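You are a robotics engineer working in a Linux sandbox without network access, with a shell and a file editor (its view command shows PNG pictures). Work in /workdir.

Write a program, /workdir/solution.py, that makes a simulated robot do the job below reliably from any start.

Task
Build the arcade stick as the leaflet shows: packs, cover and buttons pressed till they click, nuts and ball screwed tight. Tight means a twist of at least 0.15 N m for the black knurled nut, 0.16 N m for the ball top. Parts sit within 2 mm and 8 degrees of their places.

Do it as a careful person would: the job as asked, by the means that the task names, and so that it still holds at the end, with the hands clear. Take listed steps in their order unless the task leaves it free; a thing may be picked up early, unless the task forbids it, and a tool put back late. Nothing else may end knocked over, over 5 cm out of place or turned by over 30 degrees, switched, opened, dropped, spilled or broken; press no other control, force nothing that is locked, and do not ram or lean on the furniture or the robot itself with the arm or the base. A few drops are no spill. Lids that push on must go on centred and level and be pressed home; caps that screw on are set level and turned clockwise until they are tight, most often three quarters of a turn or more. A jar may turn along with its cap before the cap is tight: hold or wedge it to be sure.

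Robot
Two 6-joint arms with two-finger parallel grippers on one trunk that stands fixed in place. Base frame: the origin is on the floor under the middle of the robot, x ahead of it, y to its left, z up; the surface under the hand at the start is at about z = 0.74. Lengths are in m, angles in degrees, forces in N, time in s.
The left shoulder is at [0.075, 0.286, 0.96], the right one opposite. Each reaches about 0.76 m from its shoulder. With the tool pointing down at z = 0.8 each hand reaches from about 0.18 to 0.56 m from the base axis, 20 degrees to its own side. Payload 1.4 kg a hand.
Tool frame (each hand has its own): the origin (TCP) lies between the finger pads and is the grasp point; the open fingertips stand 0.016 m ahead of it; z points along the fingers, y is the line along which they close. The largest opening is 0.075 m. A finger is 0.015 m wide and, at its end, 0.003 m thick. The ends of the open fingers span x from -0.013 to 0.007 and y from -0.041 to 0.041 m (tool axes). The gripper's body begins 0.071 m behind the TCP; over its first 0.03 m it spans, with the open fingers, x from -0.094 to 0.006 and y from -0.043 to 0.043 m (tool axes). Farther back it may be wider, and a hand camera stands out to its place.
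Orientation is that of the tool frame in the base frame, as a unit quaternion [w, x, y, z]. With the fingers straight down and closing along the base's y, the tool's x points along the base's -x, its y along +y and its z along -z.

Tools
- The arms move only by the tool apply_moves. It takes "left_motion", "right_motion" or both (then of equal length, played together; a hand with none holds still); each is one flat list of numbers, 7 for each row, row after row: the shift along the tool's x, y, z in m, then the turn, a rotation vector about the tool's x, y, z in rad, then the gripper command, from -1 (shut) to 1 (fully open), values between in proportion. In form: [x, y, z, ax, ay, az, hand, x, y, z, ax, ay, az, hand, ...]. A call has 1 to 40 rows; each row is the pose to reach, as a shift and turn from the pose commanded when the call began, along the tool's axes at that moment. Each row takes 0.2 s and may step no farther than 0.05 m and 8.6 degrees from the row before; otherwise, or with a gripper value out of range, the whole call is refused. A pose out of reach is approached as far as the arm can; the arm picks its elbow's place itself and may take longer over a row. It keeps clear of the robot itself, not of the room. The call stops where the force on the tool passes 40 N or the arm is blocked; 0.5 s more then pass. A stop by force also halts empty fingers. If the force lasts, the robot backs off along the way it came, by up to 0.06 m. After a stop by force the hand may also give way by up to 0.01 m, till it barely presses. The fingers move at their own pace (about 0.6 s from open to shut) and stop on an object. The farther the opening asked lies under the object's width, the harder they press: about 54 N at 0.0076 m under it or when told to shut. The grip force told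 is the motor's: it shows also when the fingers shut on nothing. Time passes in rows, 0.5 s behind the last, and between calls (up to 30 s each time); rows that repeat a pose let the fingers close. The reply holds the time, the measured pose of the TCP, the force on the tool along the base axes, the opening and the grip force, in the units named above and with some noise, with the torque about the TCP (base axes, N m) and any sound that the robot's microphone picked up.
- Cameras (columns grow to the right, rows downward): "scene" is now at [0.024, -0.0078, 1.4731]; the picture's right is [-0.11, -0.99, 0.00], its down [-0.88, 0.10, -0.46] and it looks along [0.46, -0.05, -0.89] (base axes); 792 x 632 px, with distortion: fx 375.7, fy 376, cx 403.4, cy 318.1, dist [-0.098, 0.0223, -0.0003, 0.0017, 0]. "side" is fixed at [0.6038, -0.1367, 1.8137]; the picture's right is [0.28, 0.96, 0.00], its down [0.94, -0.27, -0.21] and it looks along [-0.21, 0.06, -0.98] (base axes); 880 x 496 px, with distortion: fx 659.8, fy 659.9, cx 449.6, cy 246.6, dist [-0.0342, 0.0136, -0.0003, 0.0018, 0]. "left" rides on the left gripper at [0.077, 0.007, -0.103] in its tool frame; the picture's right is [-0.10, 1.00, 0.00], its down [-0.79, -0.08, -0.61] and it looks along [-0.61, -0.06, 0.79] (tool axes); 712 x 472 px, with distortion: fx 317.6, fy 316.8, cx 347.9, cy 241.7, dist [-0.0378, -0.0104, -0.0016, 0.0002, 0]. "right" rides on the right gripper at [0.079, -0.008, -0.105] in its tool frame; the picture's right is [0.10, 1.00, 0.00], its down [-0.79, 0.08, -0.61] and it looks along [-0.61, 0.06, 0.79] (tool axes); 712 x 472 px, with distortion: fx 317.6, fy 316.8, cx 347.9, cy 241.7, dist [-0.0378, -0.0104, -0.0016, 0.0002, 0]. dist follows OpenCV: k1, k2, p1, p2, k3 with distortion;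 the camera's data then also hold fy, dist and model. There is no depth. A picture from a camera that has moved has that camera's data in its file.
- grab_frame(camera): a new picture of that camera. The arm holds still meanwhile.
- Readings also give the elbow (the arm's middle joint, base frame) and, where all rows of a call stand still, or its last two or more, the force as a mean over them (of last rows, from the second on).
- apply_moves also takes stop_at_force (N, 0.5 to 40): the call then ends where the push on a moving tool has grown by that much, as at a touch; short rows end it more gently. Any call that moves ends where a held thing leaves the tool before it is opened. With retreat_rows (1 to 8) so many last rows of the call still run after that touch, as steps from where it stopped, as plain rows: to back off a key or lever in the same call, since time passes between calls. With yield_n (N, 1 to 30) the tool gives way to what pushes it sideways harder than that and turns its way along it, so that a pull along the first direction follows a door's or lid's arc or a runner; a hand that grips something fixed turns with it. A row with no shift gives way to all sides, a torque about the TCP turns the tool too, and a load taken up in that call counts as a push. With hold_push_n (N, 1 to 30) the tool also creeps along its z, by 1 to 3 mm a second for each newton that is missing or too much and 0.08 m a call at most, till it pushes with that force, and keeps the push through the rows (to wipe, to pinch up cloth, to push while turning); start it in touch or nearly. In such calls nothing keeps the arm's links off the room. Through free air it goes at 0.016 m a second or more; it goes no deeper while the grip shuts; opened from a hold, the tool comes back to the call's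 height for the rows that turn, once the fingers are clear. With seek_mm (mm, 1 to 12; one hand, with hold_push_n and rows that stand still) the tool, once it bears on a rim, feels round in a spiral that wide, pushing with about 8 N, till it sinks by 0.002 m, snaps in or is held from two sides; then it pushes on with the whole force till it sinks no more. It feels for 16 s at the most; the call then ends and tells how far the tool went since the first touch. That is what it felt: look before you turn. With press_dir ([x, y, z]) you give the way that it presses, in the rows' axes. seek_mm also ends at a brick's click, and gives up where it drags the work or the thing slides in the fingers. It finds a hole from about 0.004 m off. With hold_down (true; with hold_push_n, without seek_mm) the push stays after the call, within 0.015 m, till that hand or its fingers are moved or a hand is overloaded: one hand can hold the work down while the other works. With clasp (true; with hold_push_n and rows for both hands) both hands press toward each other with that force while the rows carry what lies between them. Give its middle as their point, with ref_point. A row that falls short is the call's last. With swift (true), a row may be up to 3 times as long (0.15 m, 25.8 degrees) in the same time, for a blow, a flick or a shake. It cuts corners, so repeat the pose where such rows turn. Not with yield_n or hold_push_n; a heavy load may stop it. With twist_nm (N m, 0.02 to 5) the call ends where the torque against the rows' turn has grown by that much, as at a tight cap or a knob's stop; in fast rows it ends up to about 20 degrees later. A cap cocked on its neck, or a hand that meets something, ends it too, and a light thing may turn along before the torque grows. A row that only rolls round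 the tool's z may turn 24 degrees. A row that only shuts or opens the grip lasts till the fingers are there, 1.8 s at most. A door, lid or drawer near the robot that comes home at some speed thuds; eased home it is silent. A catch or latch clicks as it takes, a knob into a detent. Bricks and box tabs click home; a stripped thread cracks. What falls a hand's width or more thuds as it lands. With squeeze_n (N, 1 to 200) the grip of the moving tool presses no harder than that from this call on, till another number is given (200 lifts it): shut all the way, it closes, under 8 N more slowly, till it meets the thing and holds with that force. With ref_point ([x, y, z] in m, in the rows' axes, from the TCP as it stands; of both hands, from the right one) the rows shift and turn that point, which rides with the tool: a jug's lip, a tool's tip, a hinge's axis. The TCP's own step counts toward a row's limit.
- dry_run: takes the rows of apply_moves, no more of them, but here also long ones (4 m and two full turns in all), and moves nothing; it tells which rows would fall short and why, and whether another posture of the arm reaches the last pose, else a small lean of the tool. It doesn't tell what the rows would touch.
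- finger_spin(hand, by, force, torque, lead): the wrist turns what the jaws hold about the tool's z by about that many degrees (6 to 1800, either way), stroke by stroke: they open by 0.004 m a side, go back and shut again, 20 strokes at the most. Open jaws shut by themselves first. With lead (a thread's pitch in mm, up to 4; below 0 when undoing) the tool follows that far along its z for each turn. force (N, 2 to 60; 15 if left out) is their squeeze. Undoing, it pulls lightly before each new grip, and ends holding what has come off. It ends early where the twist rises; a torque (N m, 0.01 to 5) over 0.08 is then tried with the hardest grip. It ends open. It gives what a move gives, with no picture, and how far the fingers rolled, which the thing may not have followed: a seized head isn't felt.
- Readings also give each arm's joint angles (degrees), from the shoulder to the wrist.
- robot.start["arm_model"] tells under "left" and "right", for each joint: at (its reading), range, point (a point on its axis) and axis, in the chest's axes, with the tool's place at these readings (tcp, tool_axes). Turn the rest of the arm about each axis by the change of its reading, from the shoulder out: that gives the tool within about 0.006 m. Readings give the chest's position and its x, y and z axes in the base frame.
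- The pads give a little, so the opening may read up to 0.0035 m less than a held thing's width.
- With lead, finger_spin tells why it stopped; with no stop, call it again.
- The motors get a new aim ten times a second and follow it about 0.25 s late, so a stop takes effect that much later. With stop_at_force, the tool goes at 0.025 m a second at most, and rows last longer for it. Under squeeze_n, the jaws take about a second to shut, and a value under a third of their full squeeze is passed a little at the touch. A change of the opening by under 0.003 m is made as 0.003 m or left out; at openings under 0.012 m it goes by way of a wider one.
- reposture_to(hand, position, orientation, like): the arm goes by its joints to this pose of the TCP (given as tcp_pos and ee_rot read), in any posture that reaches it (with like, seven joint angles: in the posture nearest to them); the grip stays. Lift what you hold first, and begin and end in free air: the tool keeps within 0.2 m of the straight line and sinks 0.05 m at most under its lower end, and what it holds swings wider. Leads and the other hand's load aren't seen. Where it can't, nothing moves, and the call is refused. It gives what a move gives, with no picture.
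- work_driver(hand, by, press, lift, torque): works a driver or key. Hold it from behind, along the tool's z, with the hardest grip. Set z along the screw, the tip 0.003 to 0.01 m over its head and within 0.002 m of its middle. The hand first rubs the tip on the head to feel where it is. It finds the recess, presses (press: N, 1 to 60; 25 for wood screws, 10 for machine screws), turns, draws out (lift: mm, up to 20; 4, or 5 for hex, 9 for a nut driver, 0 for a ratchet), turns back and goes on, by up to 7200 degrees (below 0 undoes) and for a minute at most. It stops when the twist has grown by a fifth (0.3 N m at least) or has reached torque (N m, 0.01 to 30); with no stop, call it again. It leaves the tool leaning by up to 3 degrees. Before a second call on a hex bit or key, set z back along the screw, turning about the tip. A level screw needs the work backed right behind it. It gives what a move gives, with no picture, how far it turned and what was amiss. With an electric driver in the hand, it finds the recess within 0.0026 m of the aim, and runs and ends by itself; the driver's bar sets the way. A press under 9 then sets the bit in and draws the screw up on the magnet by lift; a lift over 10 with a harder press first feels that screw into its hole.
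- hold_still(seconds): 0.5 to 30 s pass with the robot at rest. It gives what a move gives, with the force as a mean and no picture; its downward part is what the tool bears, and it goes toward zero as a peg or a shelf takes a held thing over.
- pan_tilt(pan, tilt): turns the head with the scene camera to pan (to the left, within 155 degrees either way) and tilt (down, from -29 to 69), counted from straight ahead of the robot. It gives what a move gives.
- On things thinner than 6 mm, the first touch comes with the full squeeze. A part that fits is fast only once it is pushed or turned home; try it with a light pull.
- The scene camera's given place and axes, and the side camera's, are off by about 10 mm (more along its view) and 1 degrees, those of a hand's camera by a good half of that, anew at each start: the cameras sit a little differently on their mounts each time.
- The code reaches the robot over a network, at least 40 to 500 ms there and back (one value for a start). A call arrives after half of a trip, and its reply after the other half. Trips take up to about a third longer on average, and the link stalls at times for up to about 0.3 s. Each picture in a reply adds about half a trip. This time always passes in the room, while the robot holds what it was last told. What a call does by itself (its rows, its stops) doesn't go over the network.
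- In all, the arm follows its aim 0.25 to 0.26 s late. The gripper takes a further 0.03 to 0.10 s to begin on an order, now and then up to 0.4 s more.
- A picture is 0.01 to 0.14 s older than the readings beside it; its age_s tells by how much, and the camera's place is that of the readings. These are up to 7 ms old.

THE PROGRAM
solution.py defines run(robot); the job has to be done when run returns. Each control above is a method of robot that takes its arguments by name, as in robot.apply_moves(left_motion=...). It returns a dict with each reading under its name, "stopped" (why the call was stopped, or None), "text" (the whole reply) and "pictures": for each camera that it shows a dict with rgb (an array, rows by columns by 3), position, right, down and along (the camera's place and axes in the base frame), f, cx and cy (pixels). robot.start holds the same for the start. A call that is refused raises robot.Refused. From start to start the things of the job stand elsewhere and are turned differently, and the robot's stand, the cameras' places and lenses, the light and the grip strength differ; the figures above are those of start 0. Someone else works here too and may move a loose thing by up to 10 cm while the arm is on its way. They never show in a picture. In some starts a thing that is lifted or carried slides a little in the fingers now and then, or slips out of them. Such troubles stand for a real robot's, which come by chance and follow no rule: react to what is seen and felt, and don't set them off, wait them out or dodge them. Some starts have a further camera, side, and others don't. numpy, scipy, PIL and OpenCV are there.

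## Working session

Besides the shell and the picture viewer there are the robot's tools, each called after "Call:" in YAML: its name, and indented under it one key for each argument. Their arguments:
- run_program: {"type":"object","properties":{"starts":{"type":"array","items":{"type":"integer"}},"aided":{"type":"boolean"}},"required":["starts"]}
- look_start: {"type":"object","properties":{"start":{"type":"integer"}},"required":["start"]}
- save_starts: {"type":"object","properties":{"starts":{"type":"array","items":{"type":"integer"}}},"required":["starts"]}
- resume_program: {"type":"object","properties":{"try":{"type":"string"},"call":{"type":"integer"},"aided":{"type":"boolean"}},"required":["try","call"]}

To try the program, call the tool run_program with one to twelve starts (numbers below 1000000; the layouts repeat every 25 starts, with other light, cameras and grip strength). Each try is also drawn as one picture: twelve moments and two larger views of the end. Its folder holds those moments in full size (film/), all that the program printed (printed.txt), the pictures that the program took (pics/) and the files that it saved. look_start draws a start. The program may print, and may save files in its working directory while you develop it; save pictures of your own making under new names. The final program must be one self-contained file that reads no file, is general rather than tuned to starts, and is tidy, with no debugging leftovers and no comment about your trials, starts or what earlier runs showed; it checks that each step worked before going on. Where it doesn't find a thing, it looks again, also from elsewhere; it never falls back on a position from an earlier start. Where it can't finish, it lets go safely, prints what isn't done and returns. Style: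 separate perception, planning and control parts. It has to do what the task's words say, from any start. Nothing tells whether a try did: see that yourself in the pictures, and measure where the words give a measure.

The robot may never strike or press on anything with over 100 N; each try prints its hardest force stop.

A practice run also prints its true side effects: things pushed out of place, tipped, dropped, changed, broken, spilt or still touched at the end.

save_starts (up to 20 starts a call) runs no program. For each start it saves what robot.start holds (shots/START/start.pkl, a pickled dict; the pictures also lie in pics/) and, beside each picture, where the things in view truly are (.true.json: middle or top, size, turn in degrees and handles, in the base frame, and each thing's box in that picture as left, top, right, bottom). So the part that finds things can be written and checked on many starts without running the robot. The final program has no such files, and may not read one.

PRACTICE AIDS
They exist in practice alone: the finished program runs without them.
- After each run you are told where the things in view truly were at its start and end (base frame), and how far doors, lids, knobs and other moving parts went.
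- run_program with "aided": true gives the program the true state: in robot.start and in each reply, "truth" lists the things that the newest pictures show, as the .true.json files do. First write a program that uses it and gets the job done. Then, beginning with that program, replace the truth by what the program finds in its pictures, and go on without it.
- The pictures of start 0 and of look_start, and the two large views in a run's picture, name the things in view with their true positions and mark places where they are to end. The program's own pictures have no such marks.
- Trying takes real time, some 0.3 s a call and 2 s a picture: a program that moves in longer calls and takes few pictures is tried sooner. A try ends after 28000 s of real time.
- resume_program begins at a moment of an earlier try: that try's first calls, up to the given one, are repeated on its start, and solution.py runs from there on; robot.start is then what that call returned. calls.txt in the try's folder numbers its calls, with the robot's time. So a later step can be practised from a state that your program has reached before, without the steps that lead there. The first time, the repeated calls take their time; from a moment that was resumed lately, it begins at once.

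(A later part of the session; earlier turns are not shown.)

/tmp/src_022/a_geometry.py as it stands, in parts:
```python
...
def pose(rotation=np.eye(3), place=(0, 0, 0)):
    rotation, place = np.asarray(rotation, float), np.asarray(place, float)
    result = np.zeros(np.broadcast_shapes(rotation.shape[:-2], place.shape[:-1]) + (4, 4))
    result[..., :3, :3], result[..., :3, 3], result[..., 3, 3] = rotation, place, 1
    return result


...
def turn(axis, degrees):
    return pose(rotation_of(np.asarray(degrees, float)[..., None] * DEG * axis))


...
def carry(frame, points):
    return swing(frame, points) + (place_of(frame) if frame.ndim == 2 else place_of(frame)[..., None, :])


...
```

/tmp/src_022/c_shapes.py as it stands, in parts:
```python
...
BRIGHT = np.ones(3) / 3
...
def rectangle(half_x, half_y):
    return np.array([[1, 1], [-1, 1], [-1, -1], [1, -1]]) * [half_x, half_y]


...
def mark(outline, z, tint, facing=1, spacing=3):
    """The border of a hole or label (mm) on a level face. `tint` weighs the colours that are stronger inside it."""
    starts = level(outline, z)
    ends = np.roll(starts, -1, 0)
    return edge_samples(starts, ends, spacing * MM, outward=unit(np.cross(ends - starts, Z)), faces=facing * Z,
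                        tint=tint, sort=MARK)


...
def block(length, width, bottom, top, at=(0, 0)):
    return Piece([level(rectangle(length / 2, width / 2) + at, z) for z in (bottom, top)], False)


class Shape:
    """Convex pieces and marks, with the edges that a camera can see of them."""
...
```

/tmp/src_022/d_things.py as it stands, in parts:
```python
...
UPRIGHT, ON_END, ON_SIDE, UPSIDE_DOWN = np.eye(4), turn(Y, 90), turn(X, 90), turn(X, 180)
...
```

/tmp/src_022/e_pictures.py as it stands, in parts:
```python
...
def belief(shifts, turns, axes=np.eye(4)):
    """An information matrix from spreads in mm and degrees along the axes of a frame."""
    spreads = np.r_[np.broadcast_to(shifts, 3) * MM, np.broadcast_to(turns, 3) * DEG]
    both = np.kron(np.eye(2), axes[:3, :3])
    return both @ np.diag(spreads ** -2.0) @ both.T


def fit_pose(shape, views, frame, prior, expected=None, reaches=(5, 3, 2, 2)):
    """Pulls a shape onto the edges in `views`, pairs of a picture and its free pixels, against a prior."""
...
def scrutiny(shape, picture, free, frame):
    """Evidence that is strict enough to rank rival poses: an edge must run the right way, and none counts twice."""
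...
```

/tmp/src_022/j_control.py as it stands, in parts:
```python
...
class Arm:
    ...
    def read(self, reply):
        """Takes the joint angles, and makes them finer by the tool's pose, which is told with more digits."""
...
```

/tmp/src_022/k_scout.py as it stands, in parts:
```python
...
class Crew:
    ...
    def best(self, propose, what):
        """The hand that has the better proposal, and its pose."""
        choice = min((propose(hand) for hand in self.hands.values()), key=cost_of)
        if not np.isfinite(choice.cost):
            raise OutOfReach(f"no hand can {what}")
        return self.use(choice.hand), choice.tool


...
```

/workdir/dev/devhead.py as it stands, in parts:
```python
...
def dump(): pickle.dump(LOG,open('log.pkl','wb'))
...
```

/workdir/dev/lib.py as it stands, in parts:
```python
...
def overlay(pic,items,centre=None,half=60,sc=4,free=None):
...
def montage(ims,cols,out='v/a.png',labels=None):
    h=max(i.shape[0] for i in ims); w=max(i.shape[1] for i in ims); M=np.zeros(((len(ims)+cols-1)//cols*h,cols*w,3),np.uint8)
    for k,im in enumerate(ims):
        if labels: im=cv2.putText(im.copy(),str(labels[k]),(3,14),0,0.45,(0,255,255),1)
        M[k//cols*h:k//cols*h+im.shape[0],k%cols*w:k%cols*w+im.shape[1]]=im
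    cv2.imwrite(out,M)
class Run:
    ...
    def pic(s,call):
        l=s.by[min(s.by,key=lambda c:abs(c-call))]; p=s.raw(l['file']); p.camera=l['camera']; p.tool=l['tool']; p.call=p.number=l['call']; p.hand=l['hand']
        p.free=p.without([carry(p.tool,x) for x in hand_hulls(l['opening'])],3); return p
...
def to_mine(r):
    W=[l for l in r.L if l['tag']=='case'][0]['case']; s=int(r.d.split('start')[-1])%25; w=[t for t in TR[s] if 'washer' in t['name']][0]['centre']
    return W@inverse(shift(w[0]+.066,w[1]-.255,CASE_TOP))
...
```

```bash
cd /workdir; cp -r src /tmp/src_023; cat src/a_geometry.py | sed -n 1,141p | grep -n "^def \|^[A-Z]" ; cat > /tmp/a9.py <<'E'
exec(open('dev/lib.py').read())
r=Run('023_start404'); M=to_mine(r)
t=[t for t in r.truths[150] if 'cover' in t['name']][0]; print(t); c=carry(M,np.array(t['centre']))
S=Shape([block(120.6, 41.8, -7, 6.9)], [mark(rectangle(57.3, 17.9), -7, 0*BRIGHT, -1, 4)], spacing=4)
P=[r.pic(k) for k in (150,152,154,188,190,192)]; V=[(p,p.free) for p in P]; best=[]
for a in range(-32,33,8):
  for b in range(-20,21,10):
    f=fit_pose(S,V,pose(place=c)@turn(Z,t['yaw'])@turn(Y,a)@turn(X,180+b),belief(5,10),reaches=(8,6,4,3,2)); best.append((f.evidence,a,b,f.frame))
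best.sort(key=lambda x:-x[0]); print([b[:3] for b in best[:4]]); F=best[0][3]; print(F.round(3),c)
pickle.dump(F,open('/tmp/cover404.pkl','wb'))
montage([overlay(p,[(S,fit_pose(S,[(p,p.free)],F,belief(2,1)).frame)],half=130,sc=1.8) for p in P],3)
print([round(scrutiny(S,p,p.free,fit_pose(S,[(p,p.free)],F,belief(2,1)).frame),2) for p in P]); print([round(scrutiny(S,p,p.free,fit_pose(S,[(p,p.free)],F@UPSIDE_DOWN,belief(2,1)).frame),2) for p in P])
E
python3 /tmp/a9.py
```

```text
3:The file has five parts: geometry and models, perception, planning, control, and the job itself.
4:Lengths are in metres and angles in degrees. A pose is a 4 x 4 matrix; most helpers take stacks of them.
23:MM = 1e-3
24:DEG = np.pi / 180
25:X, Y, Z = np.eye(3)
28:def norm(v):
32:def unit(v):
37:def dot(a, b):
41:def angle_between(a, b):
45:def pose(rotation=np.eye(3), place=(0, 0, 0)):
52:def shift(x=0.0, y=0.0, z=0.0):
56:def rotation_of(vector):
61:def turn(axis, degrees):
65:def twist(step):
71:def untwist(frame):
76:def place_of(frame):
80:def axis_of(frame, index=2):
84:def inverse(frame):
89:def swing(frame, vectors):
93:def carry(frame, points):
97:def moved(frame, offset):
101:def about(point, rotation):
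105:def swing_onto(start, end):
112:def between(first, second, shares):
117:def gap(first, second):
123:def grid(*ranges):
127:def products(first, second):
131:def circle(count):
136:def spread_directions(count):
{'name': 'bay cover', 'centre': [0.403, 0.216, 0.777], 'size': [0.121, 0.042, 0.014], 'yaw': -124.0, 'tilt': 158, 'foot_top_z': [0.748, 0.806]}
[(np.float64(0.7781793917615405), 16, 10), (np.float64(0.7763007613264542), 16, 20), (np.float64(0.768738478335159), 24, 10), (np.float64(0.767915682751513), 24, 20)]
[[-0.56 -0.75  0.36  0.41]
 [-0.78  0.62  0.08  0.21]
 [-0.29 -0.24 -0.93  0.78]
 [ 0.    0.    0.    1.  ]] [0.41 0.21 0.78]
[np.float64(0.89), np.float64(0.9), np.float64(0.93), np.float64(0.89), np.float64(0.88), np.float64(0.81)]
[np.float64(0.8), np.float64(0.84), np.float64(0.8), np.float64(0.82), np.float64(0.76), np.float64(0.85)]
```

View /workdir/v/a.png

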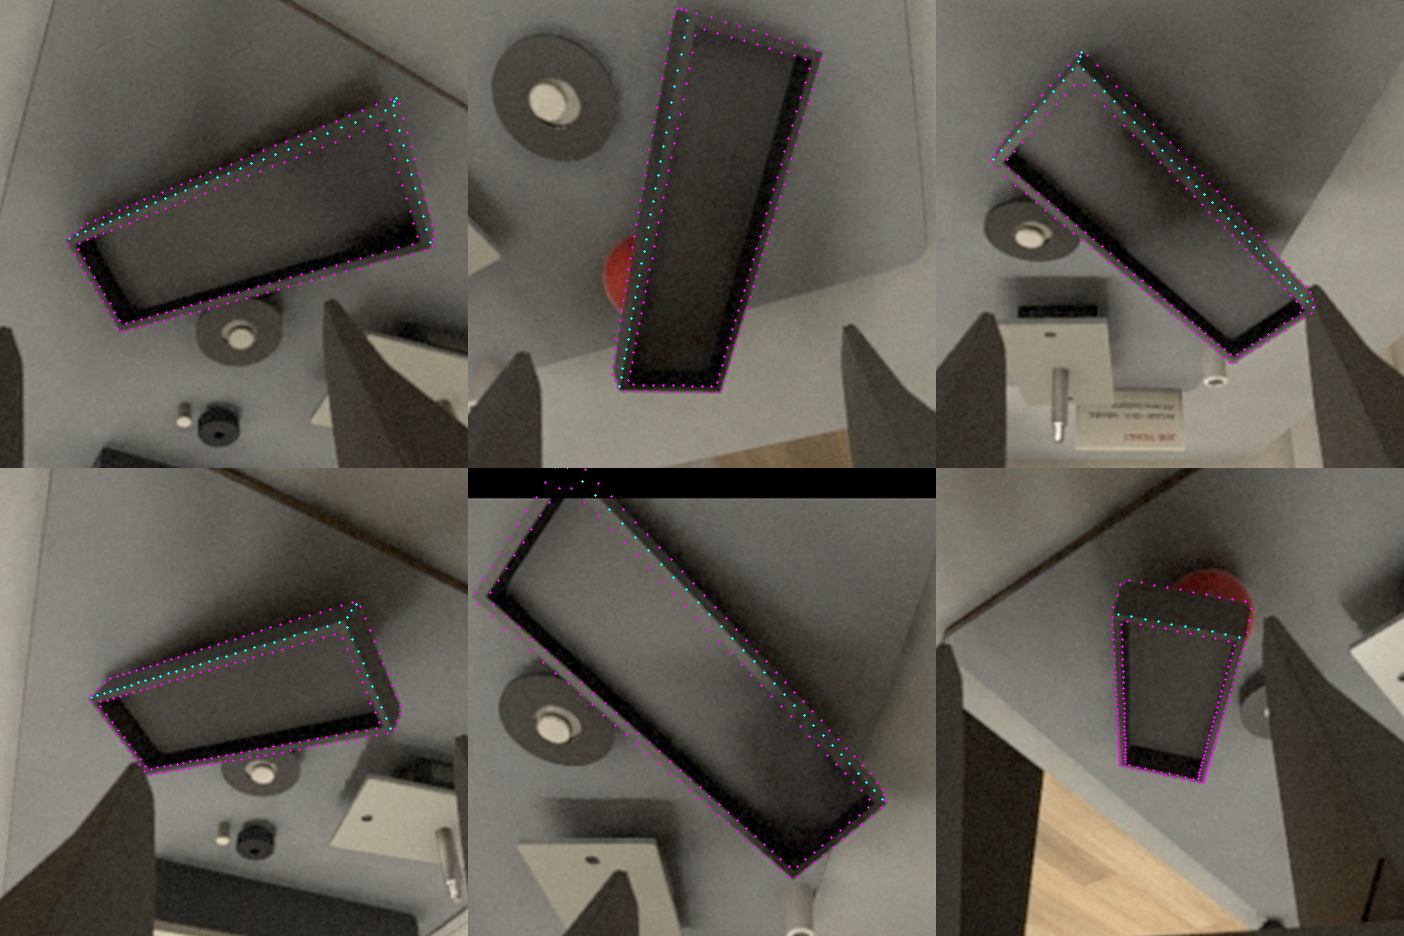

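```bash
cd /workdir && wc -l src/*.py && cat src/d_things.py
```

```text
   141 src/a_geometry.py
    74 src/b_arm.py
   145 src/c_shapes.py
   225 src/d_things.py
   209 src/e_pictures.py
   149 src/f_calibration.py
   153 src/g_world.py
   403 src/h_parts.py
   392 src/i_planning.py
   345 src/j_control.py
   189 src/k_scout.py
   229 src/l_job.py
  2654 total
# ======================================================================================================================
# The hand and the things of the job (dimensions in mm)
# ======================================================================================================================

TABLE_TOP, MAT_TOP, WASHER_STAND_TOP, CASE_TOP, PLATE_TOP = 0.740, 0.748, 0.7567, 0.798, 0.800
FINGERTIP = 16 * MM
FINGER_RIDGE = np.array([[4.95, 2.79, 16.2], [5.09, 7.62, -11.25], [5.6, 22.1, -47.35]]) * MM
FINGER_BACK = np.array([[4.93, 0.06, 15.95], [-5.99, 0.1, 16.0], [-18.61, 0.08, 1.85], [-41.5, 1.57, -24.0]]) * MM


def finger_outline(opening):
    """The edges of the dark fingers that stand out against the room in the hand's own camera."""
    edges = []
    for side, (line, outward) in itertools.product((1, -1), ((FINGER_RIDGE, Y), (FINGER_BACK, -Y))):
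        line = (line + opening / 2 * Y) * [1, side, 1]
        edges.append(edge_samples(line[:-1], line[1:], 2.5 * MM, outward=side * outward, tint=-BRIGHT, sort=MARK))
    return Shape([], edges)


def hand_hulls(opening):
    """Convex pieces that cover the fingers and the gripper's body in the hand's own camera."""
    sections = [[(x, y, z) for x in (front, back) for y in (-0.3, thick)] for front, back, thick, z in
                ((5.3, -6.5, 3.1, 16.5), (5.5, -30, 7.9, -11), (9, -75, 30, -64))]
    fingers = [(np.vstack(sections[i:i + 2]) * MM + opening / 2 * Y) * [1, side, 1] for i in (0, 1) for side in (1, -1)]
    return fingers + [block(110, 130, -85, -58, at=(-43, 0)).corners]


def finger_spheres():
    """Spheres (x, y, z, radius) that fill the finger whose pad lies in the plane y = 0."""
    spheres = []
    for z in (14.6, 11, 6, 0, -7, -15, -25, -37, -50, -62):
        radius = np.interp(z, (-53, -11, 16), (24.7, 7.6, 2.8)) / 2
        front, back = 6 - radius, np.interp(z, (-62, -41, 2, 16), (-82, -57, -19, -6.5)) + radius
        spheres += [(x, radius, z, radius) for x in np.linspace(back, front, int((front - back) / (radius + 2.5)) + 2)]
    return np.array(spheres) * MM


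FINGER_SPHERES = finger_spheres()
BODY_SPHERES = np.array([(x, y, -88, 21) for x in (-79, -56, -33, -10) for y in (-33, -11, 11, 33)]
                        + [(-100, y, -70, 9) for y in (-40, -20, 0, 20, 40)]
                        + [(-44, 0, -125, 44), (-44, 0, -175, 47), (-44, 0, -235, 52), (15, 0, -120, 17),
                           (45, 0, -115, 17), (78, 0, -104, 28)]) * MM


def hand_spheres(opening):
    finger = FINGER_SPHERES + [0, opening / 2, 0, 0]
    return np.vstack([finger, finger * [1, -1, 1, 1], BODY_SPHERES])


LARGE_HOLES = [(-4, -8), (10, -45), (10, -82), (4, -119), (-42, -8), (-28, -45), (-28, -82), (-34, -119)]
SMALL_HOLES = [(62, -45), (62, -82), (62, -119)]
BATTERY_BAY, ENCODER_BAY, COVER_PLACE, LEVER_HOLE = (62, 103), (62, 48), (62, 76.5), (-28, 92)
STUDS = [(14, 92), (-70, 92)]

CASE_HOLES = ([circle(24) * 15 + at for at in LARGE_HOLES] + [circle(24) * 12 + at for at in SMALL_HOLES]
              + [rectangle(21.6, 21.6) + LEVER_HOLE, rectangle(14.5, 24.5) + BATTERY_BAY, rectangle(14.5, 21.5) + ENCODER_BAY])
PLATE_AREA = np.add([[-52, -27], [52, 27]], LEVER_HOLE) * MM
CASE_STRIPE, CASE_RIM = rectangle(2.1, 72) + (-75.8, -57.5), rectangle(95, 150)
CASE_FACE = Shape([], [*[mark(hole, 0, -BRIGHT, spacing=5) for hole in CASE_HOLES],
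                       mark(CASE_STRIPE, 0, -Y, spacing=8), mark(CASE_RIM, 0, BRIGHT, spacing=8)])
CASE_BODY = Shape([block(190, 300, -50, 0)])
CASE_STUDS = Shape([block(5, 5, 0, 12, at) for at in STUDS])
CASE_RAILS = [rectangle(20, 3) + (62, y) for y in (20, 133)]

# The bench, in the frame that the case has at first: the mat's and the table's outlines and what stands on them.
CASE_AREA, MAT_AREA, TABLE_AREA = np.array([[[-95, -150], [95, 150]], [[-176, -370], [124, 370]],
                                            [[-201, -555], [330, 485]]]) * MM
MAT = Shape([block(300, 740, -58, -50, (-26, 0))], tint=-BRIGHT, spacing=10)
TABLE = Shape([block(546, 1300, -100, -58, (72, -165))], spacing=100)
PEGS = Shape([block(6, 6, -50, -41, (-64, y)) for y in (195, 315)])
STAND_FOOT, STAND_PIN, STAND_POSE = Shape([rod(10, -50, -41.5)]), Shape([rod(5.5, -41.5, -37.5)]), shift(-0.064, 0.255)
CARD = Shape([block(12, 86, -50, -4, (120, 325))])
LEAFLET, LEAFLET_POSE = Shape([block(60, 424, -10, 305, (25, 0))], spacing=100), shift(0.135, 0, -0.05) @ turn(Y, 33)
LEAFLET_SIDES = Shape([], [edge_samples(level(rectangle(0, 212)[1:3], 5), level(rectangle(0, 212)[1:3], 90), 6 * MM,
                                        outward=[Y, -Y], tint=BRIGHT, sort=MARK)])
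CHEST = Shape([block(320, 860, 800, 856), block(120, 120, 856, 1500)], spacing=100)
SHOULDER, PARKED_ARM = Shape([rod(58, -100, 70)], spacing=100), Shape([rod(75, -80, 300)], spacing=100)
WHOLE_HAND = Shape([block(205, 125, -320, -60, (4, 0)), block(85, 95, -60, 16, (-32, 0))], spacing=100)


ANY_LEAN = np.arange(0, 360, 7.5)
CORNER_FIRST = np.add.outer([0, 90, 180, 270], np.arange(22.5, 68, 3.75)).ravel()


def pinch(bite, leans):
    """Poses of the tool whose fingertips pass the origin by `bite` mm, turned from pointing up by `leans`."""
    return turn(Y, leans) @ shift(0.3 * bite * MM, 0, bite * MM - FINGERTIP)


def pinches(height, bite, width, closings=np.eye(4), cost=0.0, leans=ANY_LEAN):
    """Grasps that shut on a point of a part's axis."""
    frames = shift(z=height * MM) @ products(closings, pinch(bite, leans))
    return [(frame, width * MM, cost) for frame in frames]


class Kind:
    """A sort of part: its shape, how it may be grasped, the spins that leave it as it was, and how it can rest."""

    def __init__(self, name, colour, shape, grasps, spins, rests, label=None, flips=np.eye(4)):
        self.name, self.colour, self.label, self.shape, self.rests = name, colour, label, shape, rests
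        self.shape_over_case = shape.untinted() if colour in ("white", "black") else shape
        self.period, self.is_round = 360 / spins, spins > 2
        self.spins = products(flips, turn(Z, np.arange(spins) * self.period))
        frames, widths, costs = map(np.array, zip(*grasps))
        free = np.ones(len(frames), bool)
        for width in np.unique(widths):
            spheres, chosen = hand_spheres(width + 2 * MM), widths == width
            free[chosen] = (shape.distance(carry(frames[chosen], spheres[:, :3])) - spheres[:, 3]).min(1) > 0
        self.grasps, self.widths, self.costs = frames[free], widths[free], costs[free]

    def turn_between(self, first, second):
        return gap(first @ self.spins, second)[1].min()


UPRIGHT, ON_END, ON_SIDE, UPSIDE_DOWN = np.eye(4), turn(Y, 90), turn(X, 90), turn(X, 180)
BOTH_WAYS, CROSSWISE, FLATWISE = turn(Z, [0, 180]), turn(Z, [90, 270]), turn(X, [90, 270])
TINTS = {name: np.array(tint) / 2 for name, tint in dict(
    red=(1, -0.6, -0.4), orange=(0.8, 0, -0.8), yellow=(0.45, 0.45, -0.9), green=(-0.7, 1, -0.3),
    blue=(-0.8, 0, 0.8), purple=(0.25, -0.9, 0.65), white=2 * BRIGHT).items()}


def button(colour, hole):
    pieces = [lathe((hole - 1.5, -14.5), (hole - 0.35, -12.6), (hole - 0.35, 6.5)), rod(hole + 1.45, 6.5, 9.6),
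              lathe((hole - 2.7, 9.6), (hole - 2.7, 12.6), (0.7 * hole - 2, 13.9), (2, 14.5))]
    grasps = pinches(8, 4, 2 * hole + 3) + pinches(8, 7, 2 * hole + 3, cost=-0.3)
    return Kind(f"{colour} button", colour, Shape(pieces, tint=TINTS[colour]), grasps, 24, [UPRIGHT, turn(Y, 85), UPSIDE_DOWN])


def pack(name, length, colour, stripe):
    shape = Shape([block(length - 0.3, 27.5, -9, 8.8)], [mark(rectangle(4, 11) + (length / 2 - 6.2, 0), 8.8, TINTS[stripe])],
                  TINTS[colour])
    grasps = (pinches(5, 3, 28, BOTH_WAYS) + pinches(5, 3, length, CROSSWISE, 0.5) + pinches(0, 4, 28, BOTH_WAYS, 0.5)
              + pinches(0, 4, length, CROSSWISE, 1) + pinches(0, 4, 18, FLATWISE, 1)
              + pinches(7.5, 1.5, length, CROSSWISE, 1, CORNER_FIRST))
    return Kind(name, colour, shape, grasps, 1, [UPRIGHT, ON_SIDE, inverse(ON_SIDE), UPSIDE_DOWN], stripe)


def bore(radius, z, facing=1):
    return mark(circle(16) * radius, z, -BRIGHT, facing)


BALL_RADIUS = 17.5
BATTERY = pack("battery pack", 48, "blue", "red")
ENCODER = pack("encoder", 42, "purple", "white")
COVER = Kind("bay cover", "black", Shape([block(120.6, 41.8, -7, 6.9)], spacing=4),
             [grasp for x in (0, -22, 22, -44, 44) for grasp in pinches(2, 4, 42, shift(x * MM), (x / 40) ** 2)], 2, [UPRIGHT])
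LEVER = Kind("lever unit", "grey",
             Shape([block(40, 40, -34.5, -8), block(104, 54, -8, -6), rod(4.55, -6, 25.3), rod(2.6, 25.3, 34.3)],
                   [mark(circle(12) * 3 + (x, 0), -6, -BRIGHT) for x in (-42, 42)], spacing=4),
             pinches(15, 9, 9, turn(Z, np.arange(0, 180, 15))), 2, [UPRIGHT])
NUT = Kind("knurled nut", "black",
           Shape([rod(6, -7, -3), lathe((10.2, -3), (10.9, -2), (10.9, 6), (10.2, 7))], [bore(2.5, 7), bore(2.5, -7, -1)], -BRIGHT),
           pinches(2, 5, 22) + pinches(2, 3, 22, cost=0.5) + pinches(3, 1.5, 22, cost=1.5, leans=CORNER_FIRST)
           + pinches(-0.5, 1.5, 22, cost=2.5, leans=CORNER_FIRST) + pinches(0, 2.5, 14, FLATWISE, 2, (0, 7.5)),
           24, [UPRIGHT, ON_END, turn(Y, 42), UPSIDE_DOWN])
SLEEVE = Kind("shaft sleeve", "white", Shape([rod(6.85, -14.5, 14.5)], [bore(4.8, 14.5), bore(4.8, -14.5, -1)]),
              pinches(5, 7, 14) + pinches(0, 4, 14, cost=0.5) + pinches(0, 1.5, 14, cost=1, leans=CORNER_FIRST)
              + pinches(0, 2, 29, FLATWISE, 2, (0, 7.5)),
              24, [UPRIGHT, ON_END], flips=turn(X, [0, 180]))
WASHER = Kind("dust washer", "black", Shape([rod(19, -1, 1)], [mark(circle(16) * 7.5, 1, 0 * BRIGHT)]),
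              pinches(0, 3.5, 38) + pinches(0, -0.3, 38, cost=3), 24, [UPRIGHT])
BALL = Kind("ball top", "red", Shape([ball(BALL_RADIUS, -17.1)], tint=TINTS["red"]),
            pinches(0, 8, 35) + pinches(0, 4, 35, cost=1.5) + pinches(0, 8, 35, turn(X, [-40, -20, 20, 40]), 0.7), 24, [UPRIGHT, ON_END])
BUTTONS = {colour: button(colour, 15) for colour in ("red", "yellow", "green", "blue")}
BUTTONS.update({colour: button(colour, 12) for colour in ("white", "orange")})
SEARCH_ORDER = [(BALL, BUTTONS["red"]), (BATTERY, BUTTONS["blue"]), (ENCODER,), (BUTTONS["green"],), (BUTTONS["yellow"],),
                (BUTTONS["orange"],), (COVER,), (BUTTONS["white"],), (LEVER,), (NUT, WASHER), (SLEEVE,)]
LOOKALIKES = [(BALL, BUTTONS["red"]), (BATTERY, BUTTONS["blue"]), (NUT, WASHER), (SLEEVE, BUTTONS["white"])]


@dataclass
class Snap:
    """A part that is pushed home till it clicks: while it is held, or afterwards with the fingertips."""
    force: float
    while_held: bool = False


@dataclass
class Thread:
    """A part that is screwed on by about `length` degrees, till it withstands `twist` (N m), a good way above tight.

    The fingers take it at `height` on its axis with `bite` (mm). Under `squeeze` they slip before the thread strips.
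    """
    length: float
    twist: float
    height: float
    bite: float
    width: float
    squeeze: float


class Step:
    """One part's place on the case, and heights above that place in mm: coming down, the part meets its counterpart at
    `entry` and is safely in below `caught`; the hand aims as low as `lowest`, and lets go at `let_go`. The part may
    arrive tipped up by one of `tilts`."""

    def __init__(self, kind, at, z, entry, caught, lowest, let_go, fastening=None, yaw=0, tilts=(0,)):
        self.kind, self.fastening, self.tilts = kind, fastening, tilts
        self.seat = shift(at[0] * MM, at[1] * MM, z * MM) @ turn(Z, yaw)
        self.entry, self.caught, self.lowest, self.let_go = entry * MM, caught * MM, lowest * MM, let_go * MM

    def stages(self):
        """The heights through which the part is lowered, with a check at each."""
        top = self.entry + 4 * MM
        return np.linspace(top, self.lowest, int((top - self.lowest) / (11.5 * MM)) + 2)

    def arrivals(self):
        """The poses in which the part may be let go, tipped about its near lower edge."""
        hinge = carry(self.seat, self.kind.shape.corners).min(0)
        return shift(z=self.let_go) @ about(hinge, turn(Y, np.negative(self.tilts))) @ self.seat


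LEAFLET_STEPS = [
    Step(BATTERY, BATTERY_BAY, 1, 8, 12, 2, 0, Snap(12, while_held=True), yaw=90),
    Step(ENCODER, ENCODER_BAY, 1, 8, 12, 2, 0, Snap(12, while_held=True), yaw=90),
    Step(COVER, COVER_PLACE, 7, 10, 4.5, -2, 1, Snap(26), yaw=90, tilts=(0, 5, 10, 15)),
    Step(LEVER, LEVER_HOLE, 8, 27, 3.5, -3, 0),
    *[Step(NUT, at, 10, 9, 13, 2, 5, Thread(2200, 0.26, 2, 4, 22, 200)) for at in STUDS],
    Step(SLEEVE, LEVER_HOLE, 17, 40, 23, 10, 10),
    Step(WASHER, LEVER_HOLE, 4, 29, 20, 7, 7),
    Step(BALL, LEVER_HOLE, 51, 9, 13, 2, 6, Thread(2200, 0.25, 2, 9, 35, 25)),
    *[Step(BUTTONS[colour], at, -6.5, 21, 14, 10, 10, Snap(14)) for colour, at in zip(
        "white orange white red yellow green blue green blue red yellow".split(), SMALL_HOLES + LARGE_HOLES)]]
```

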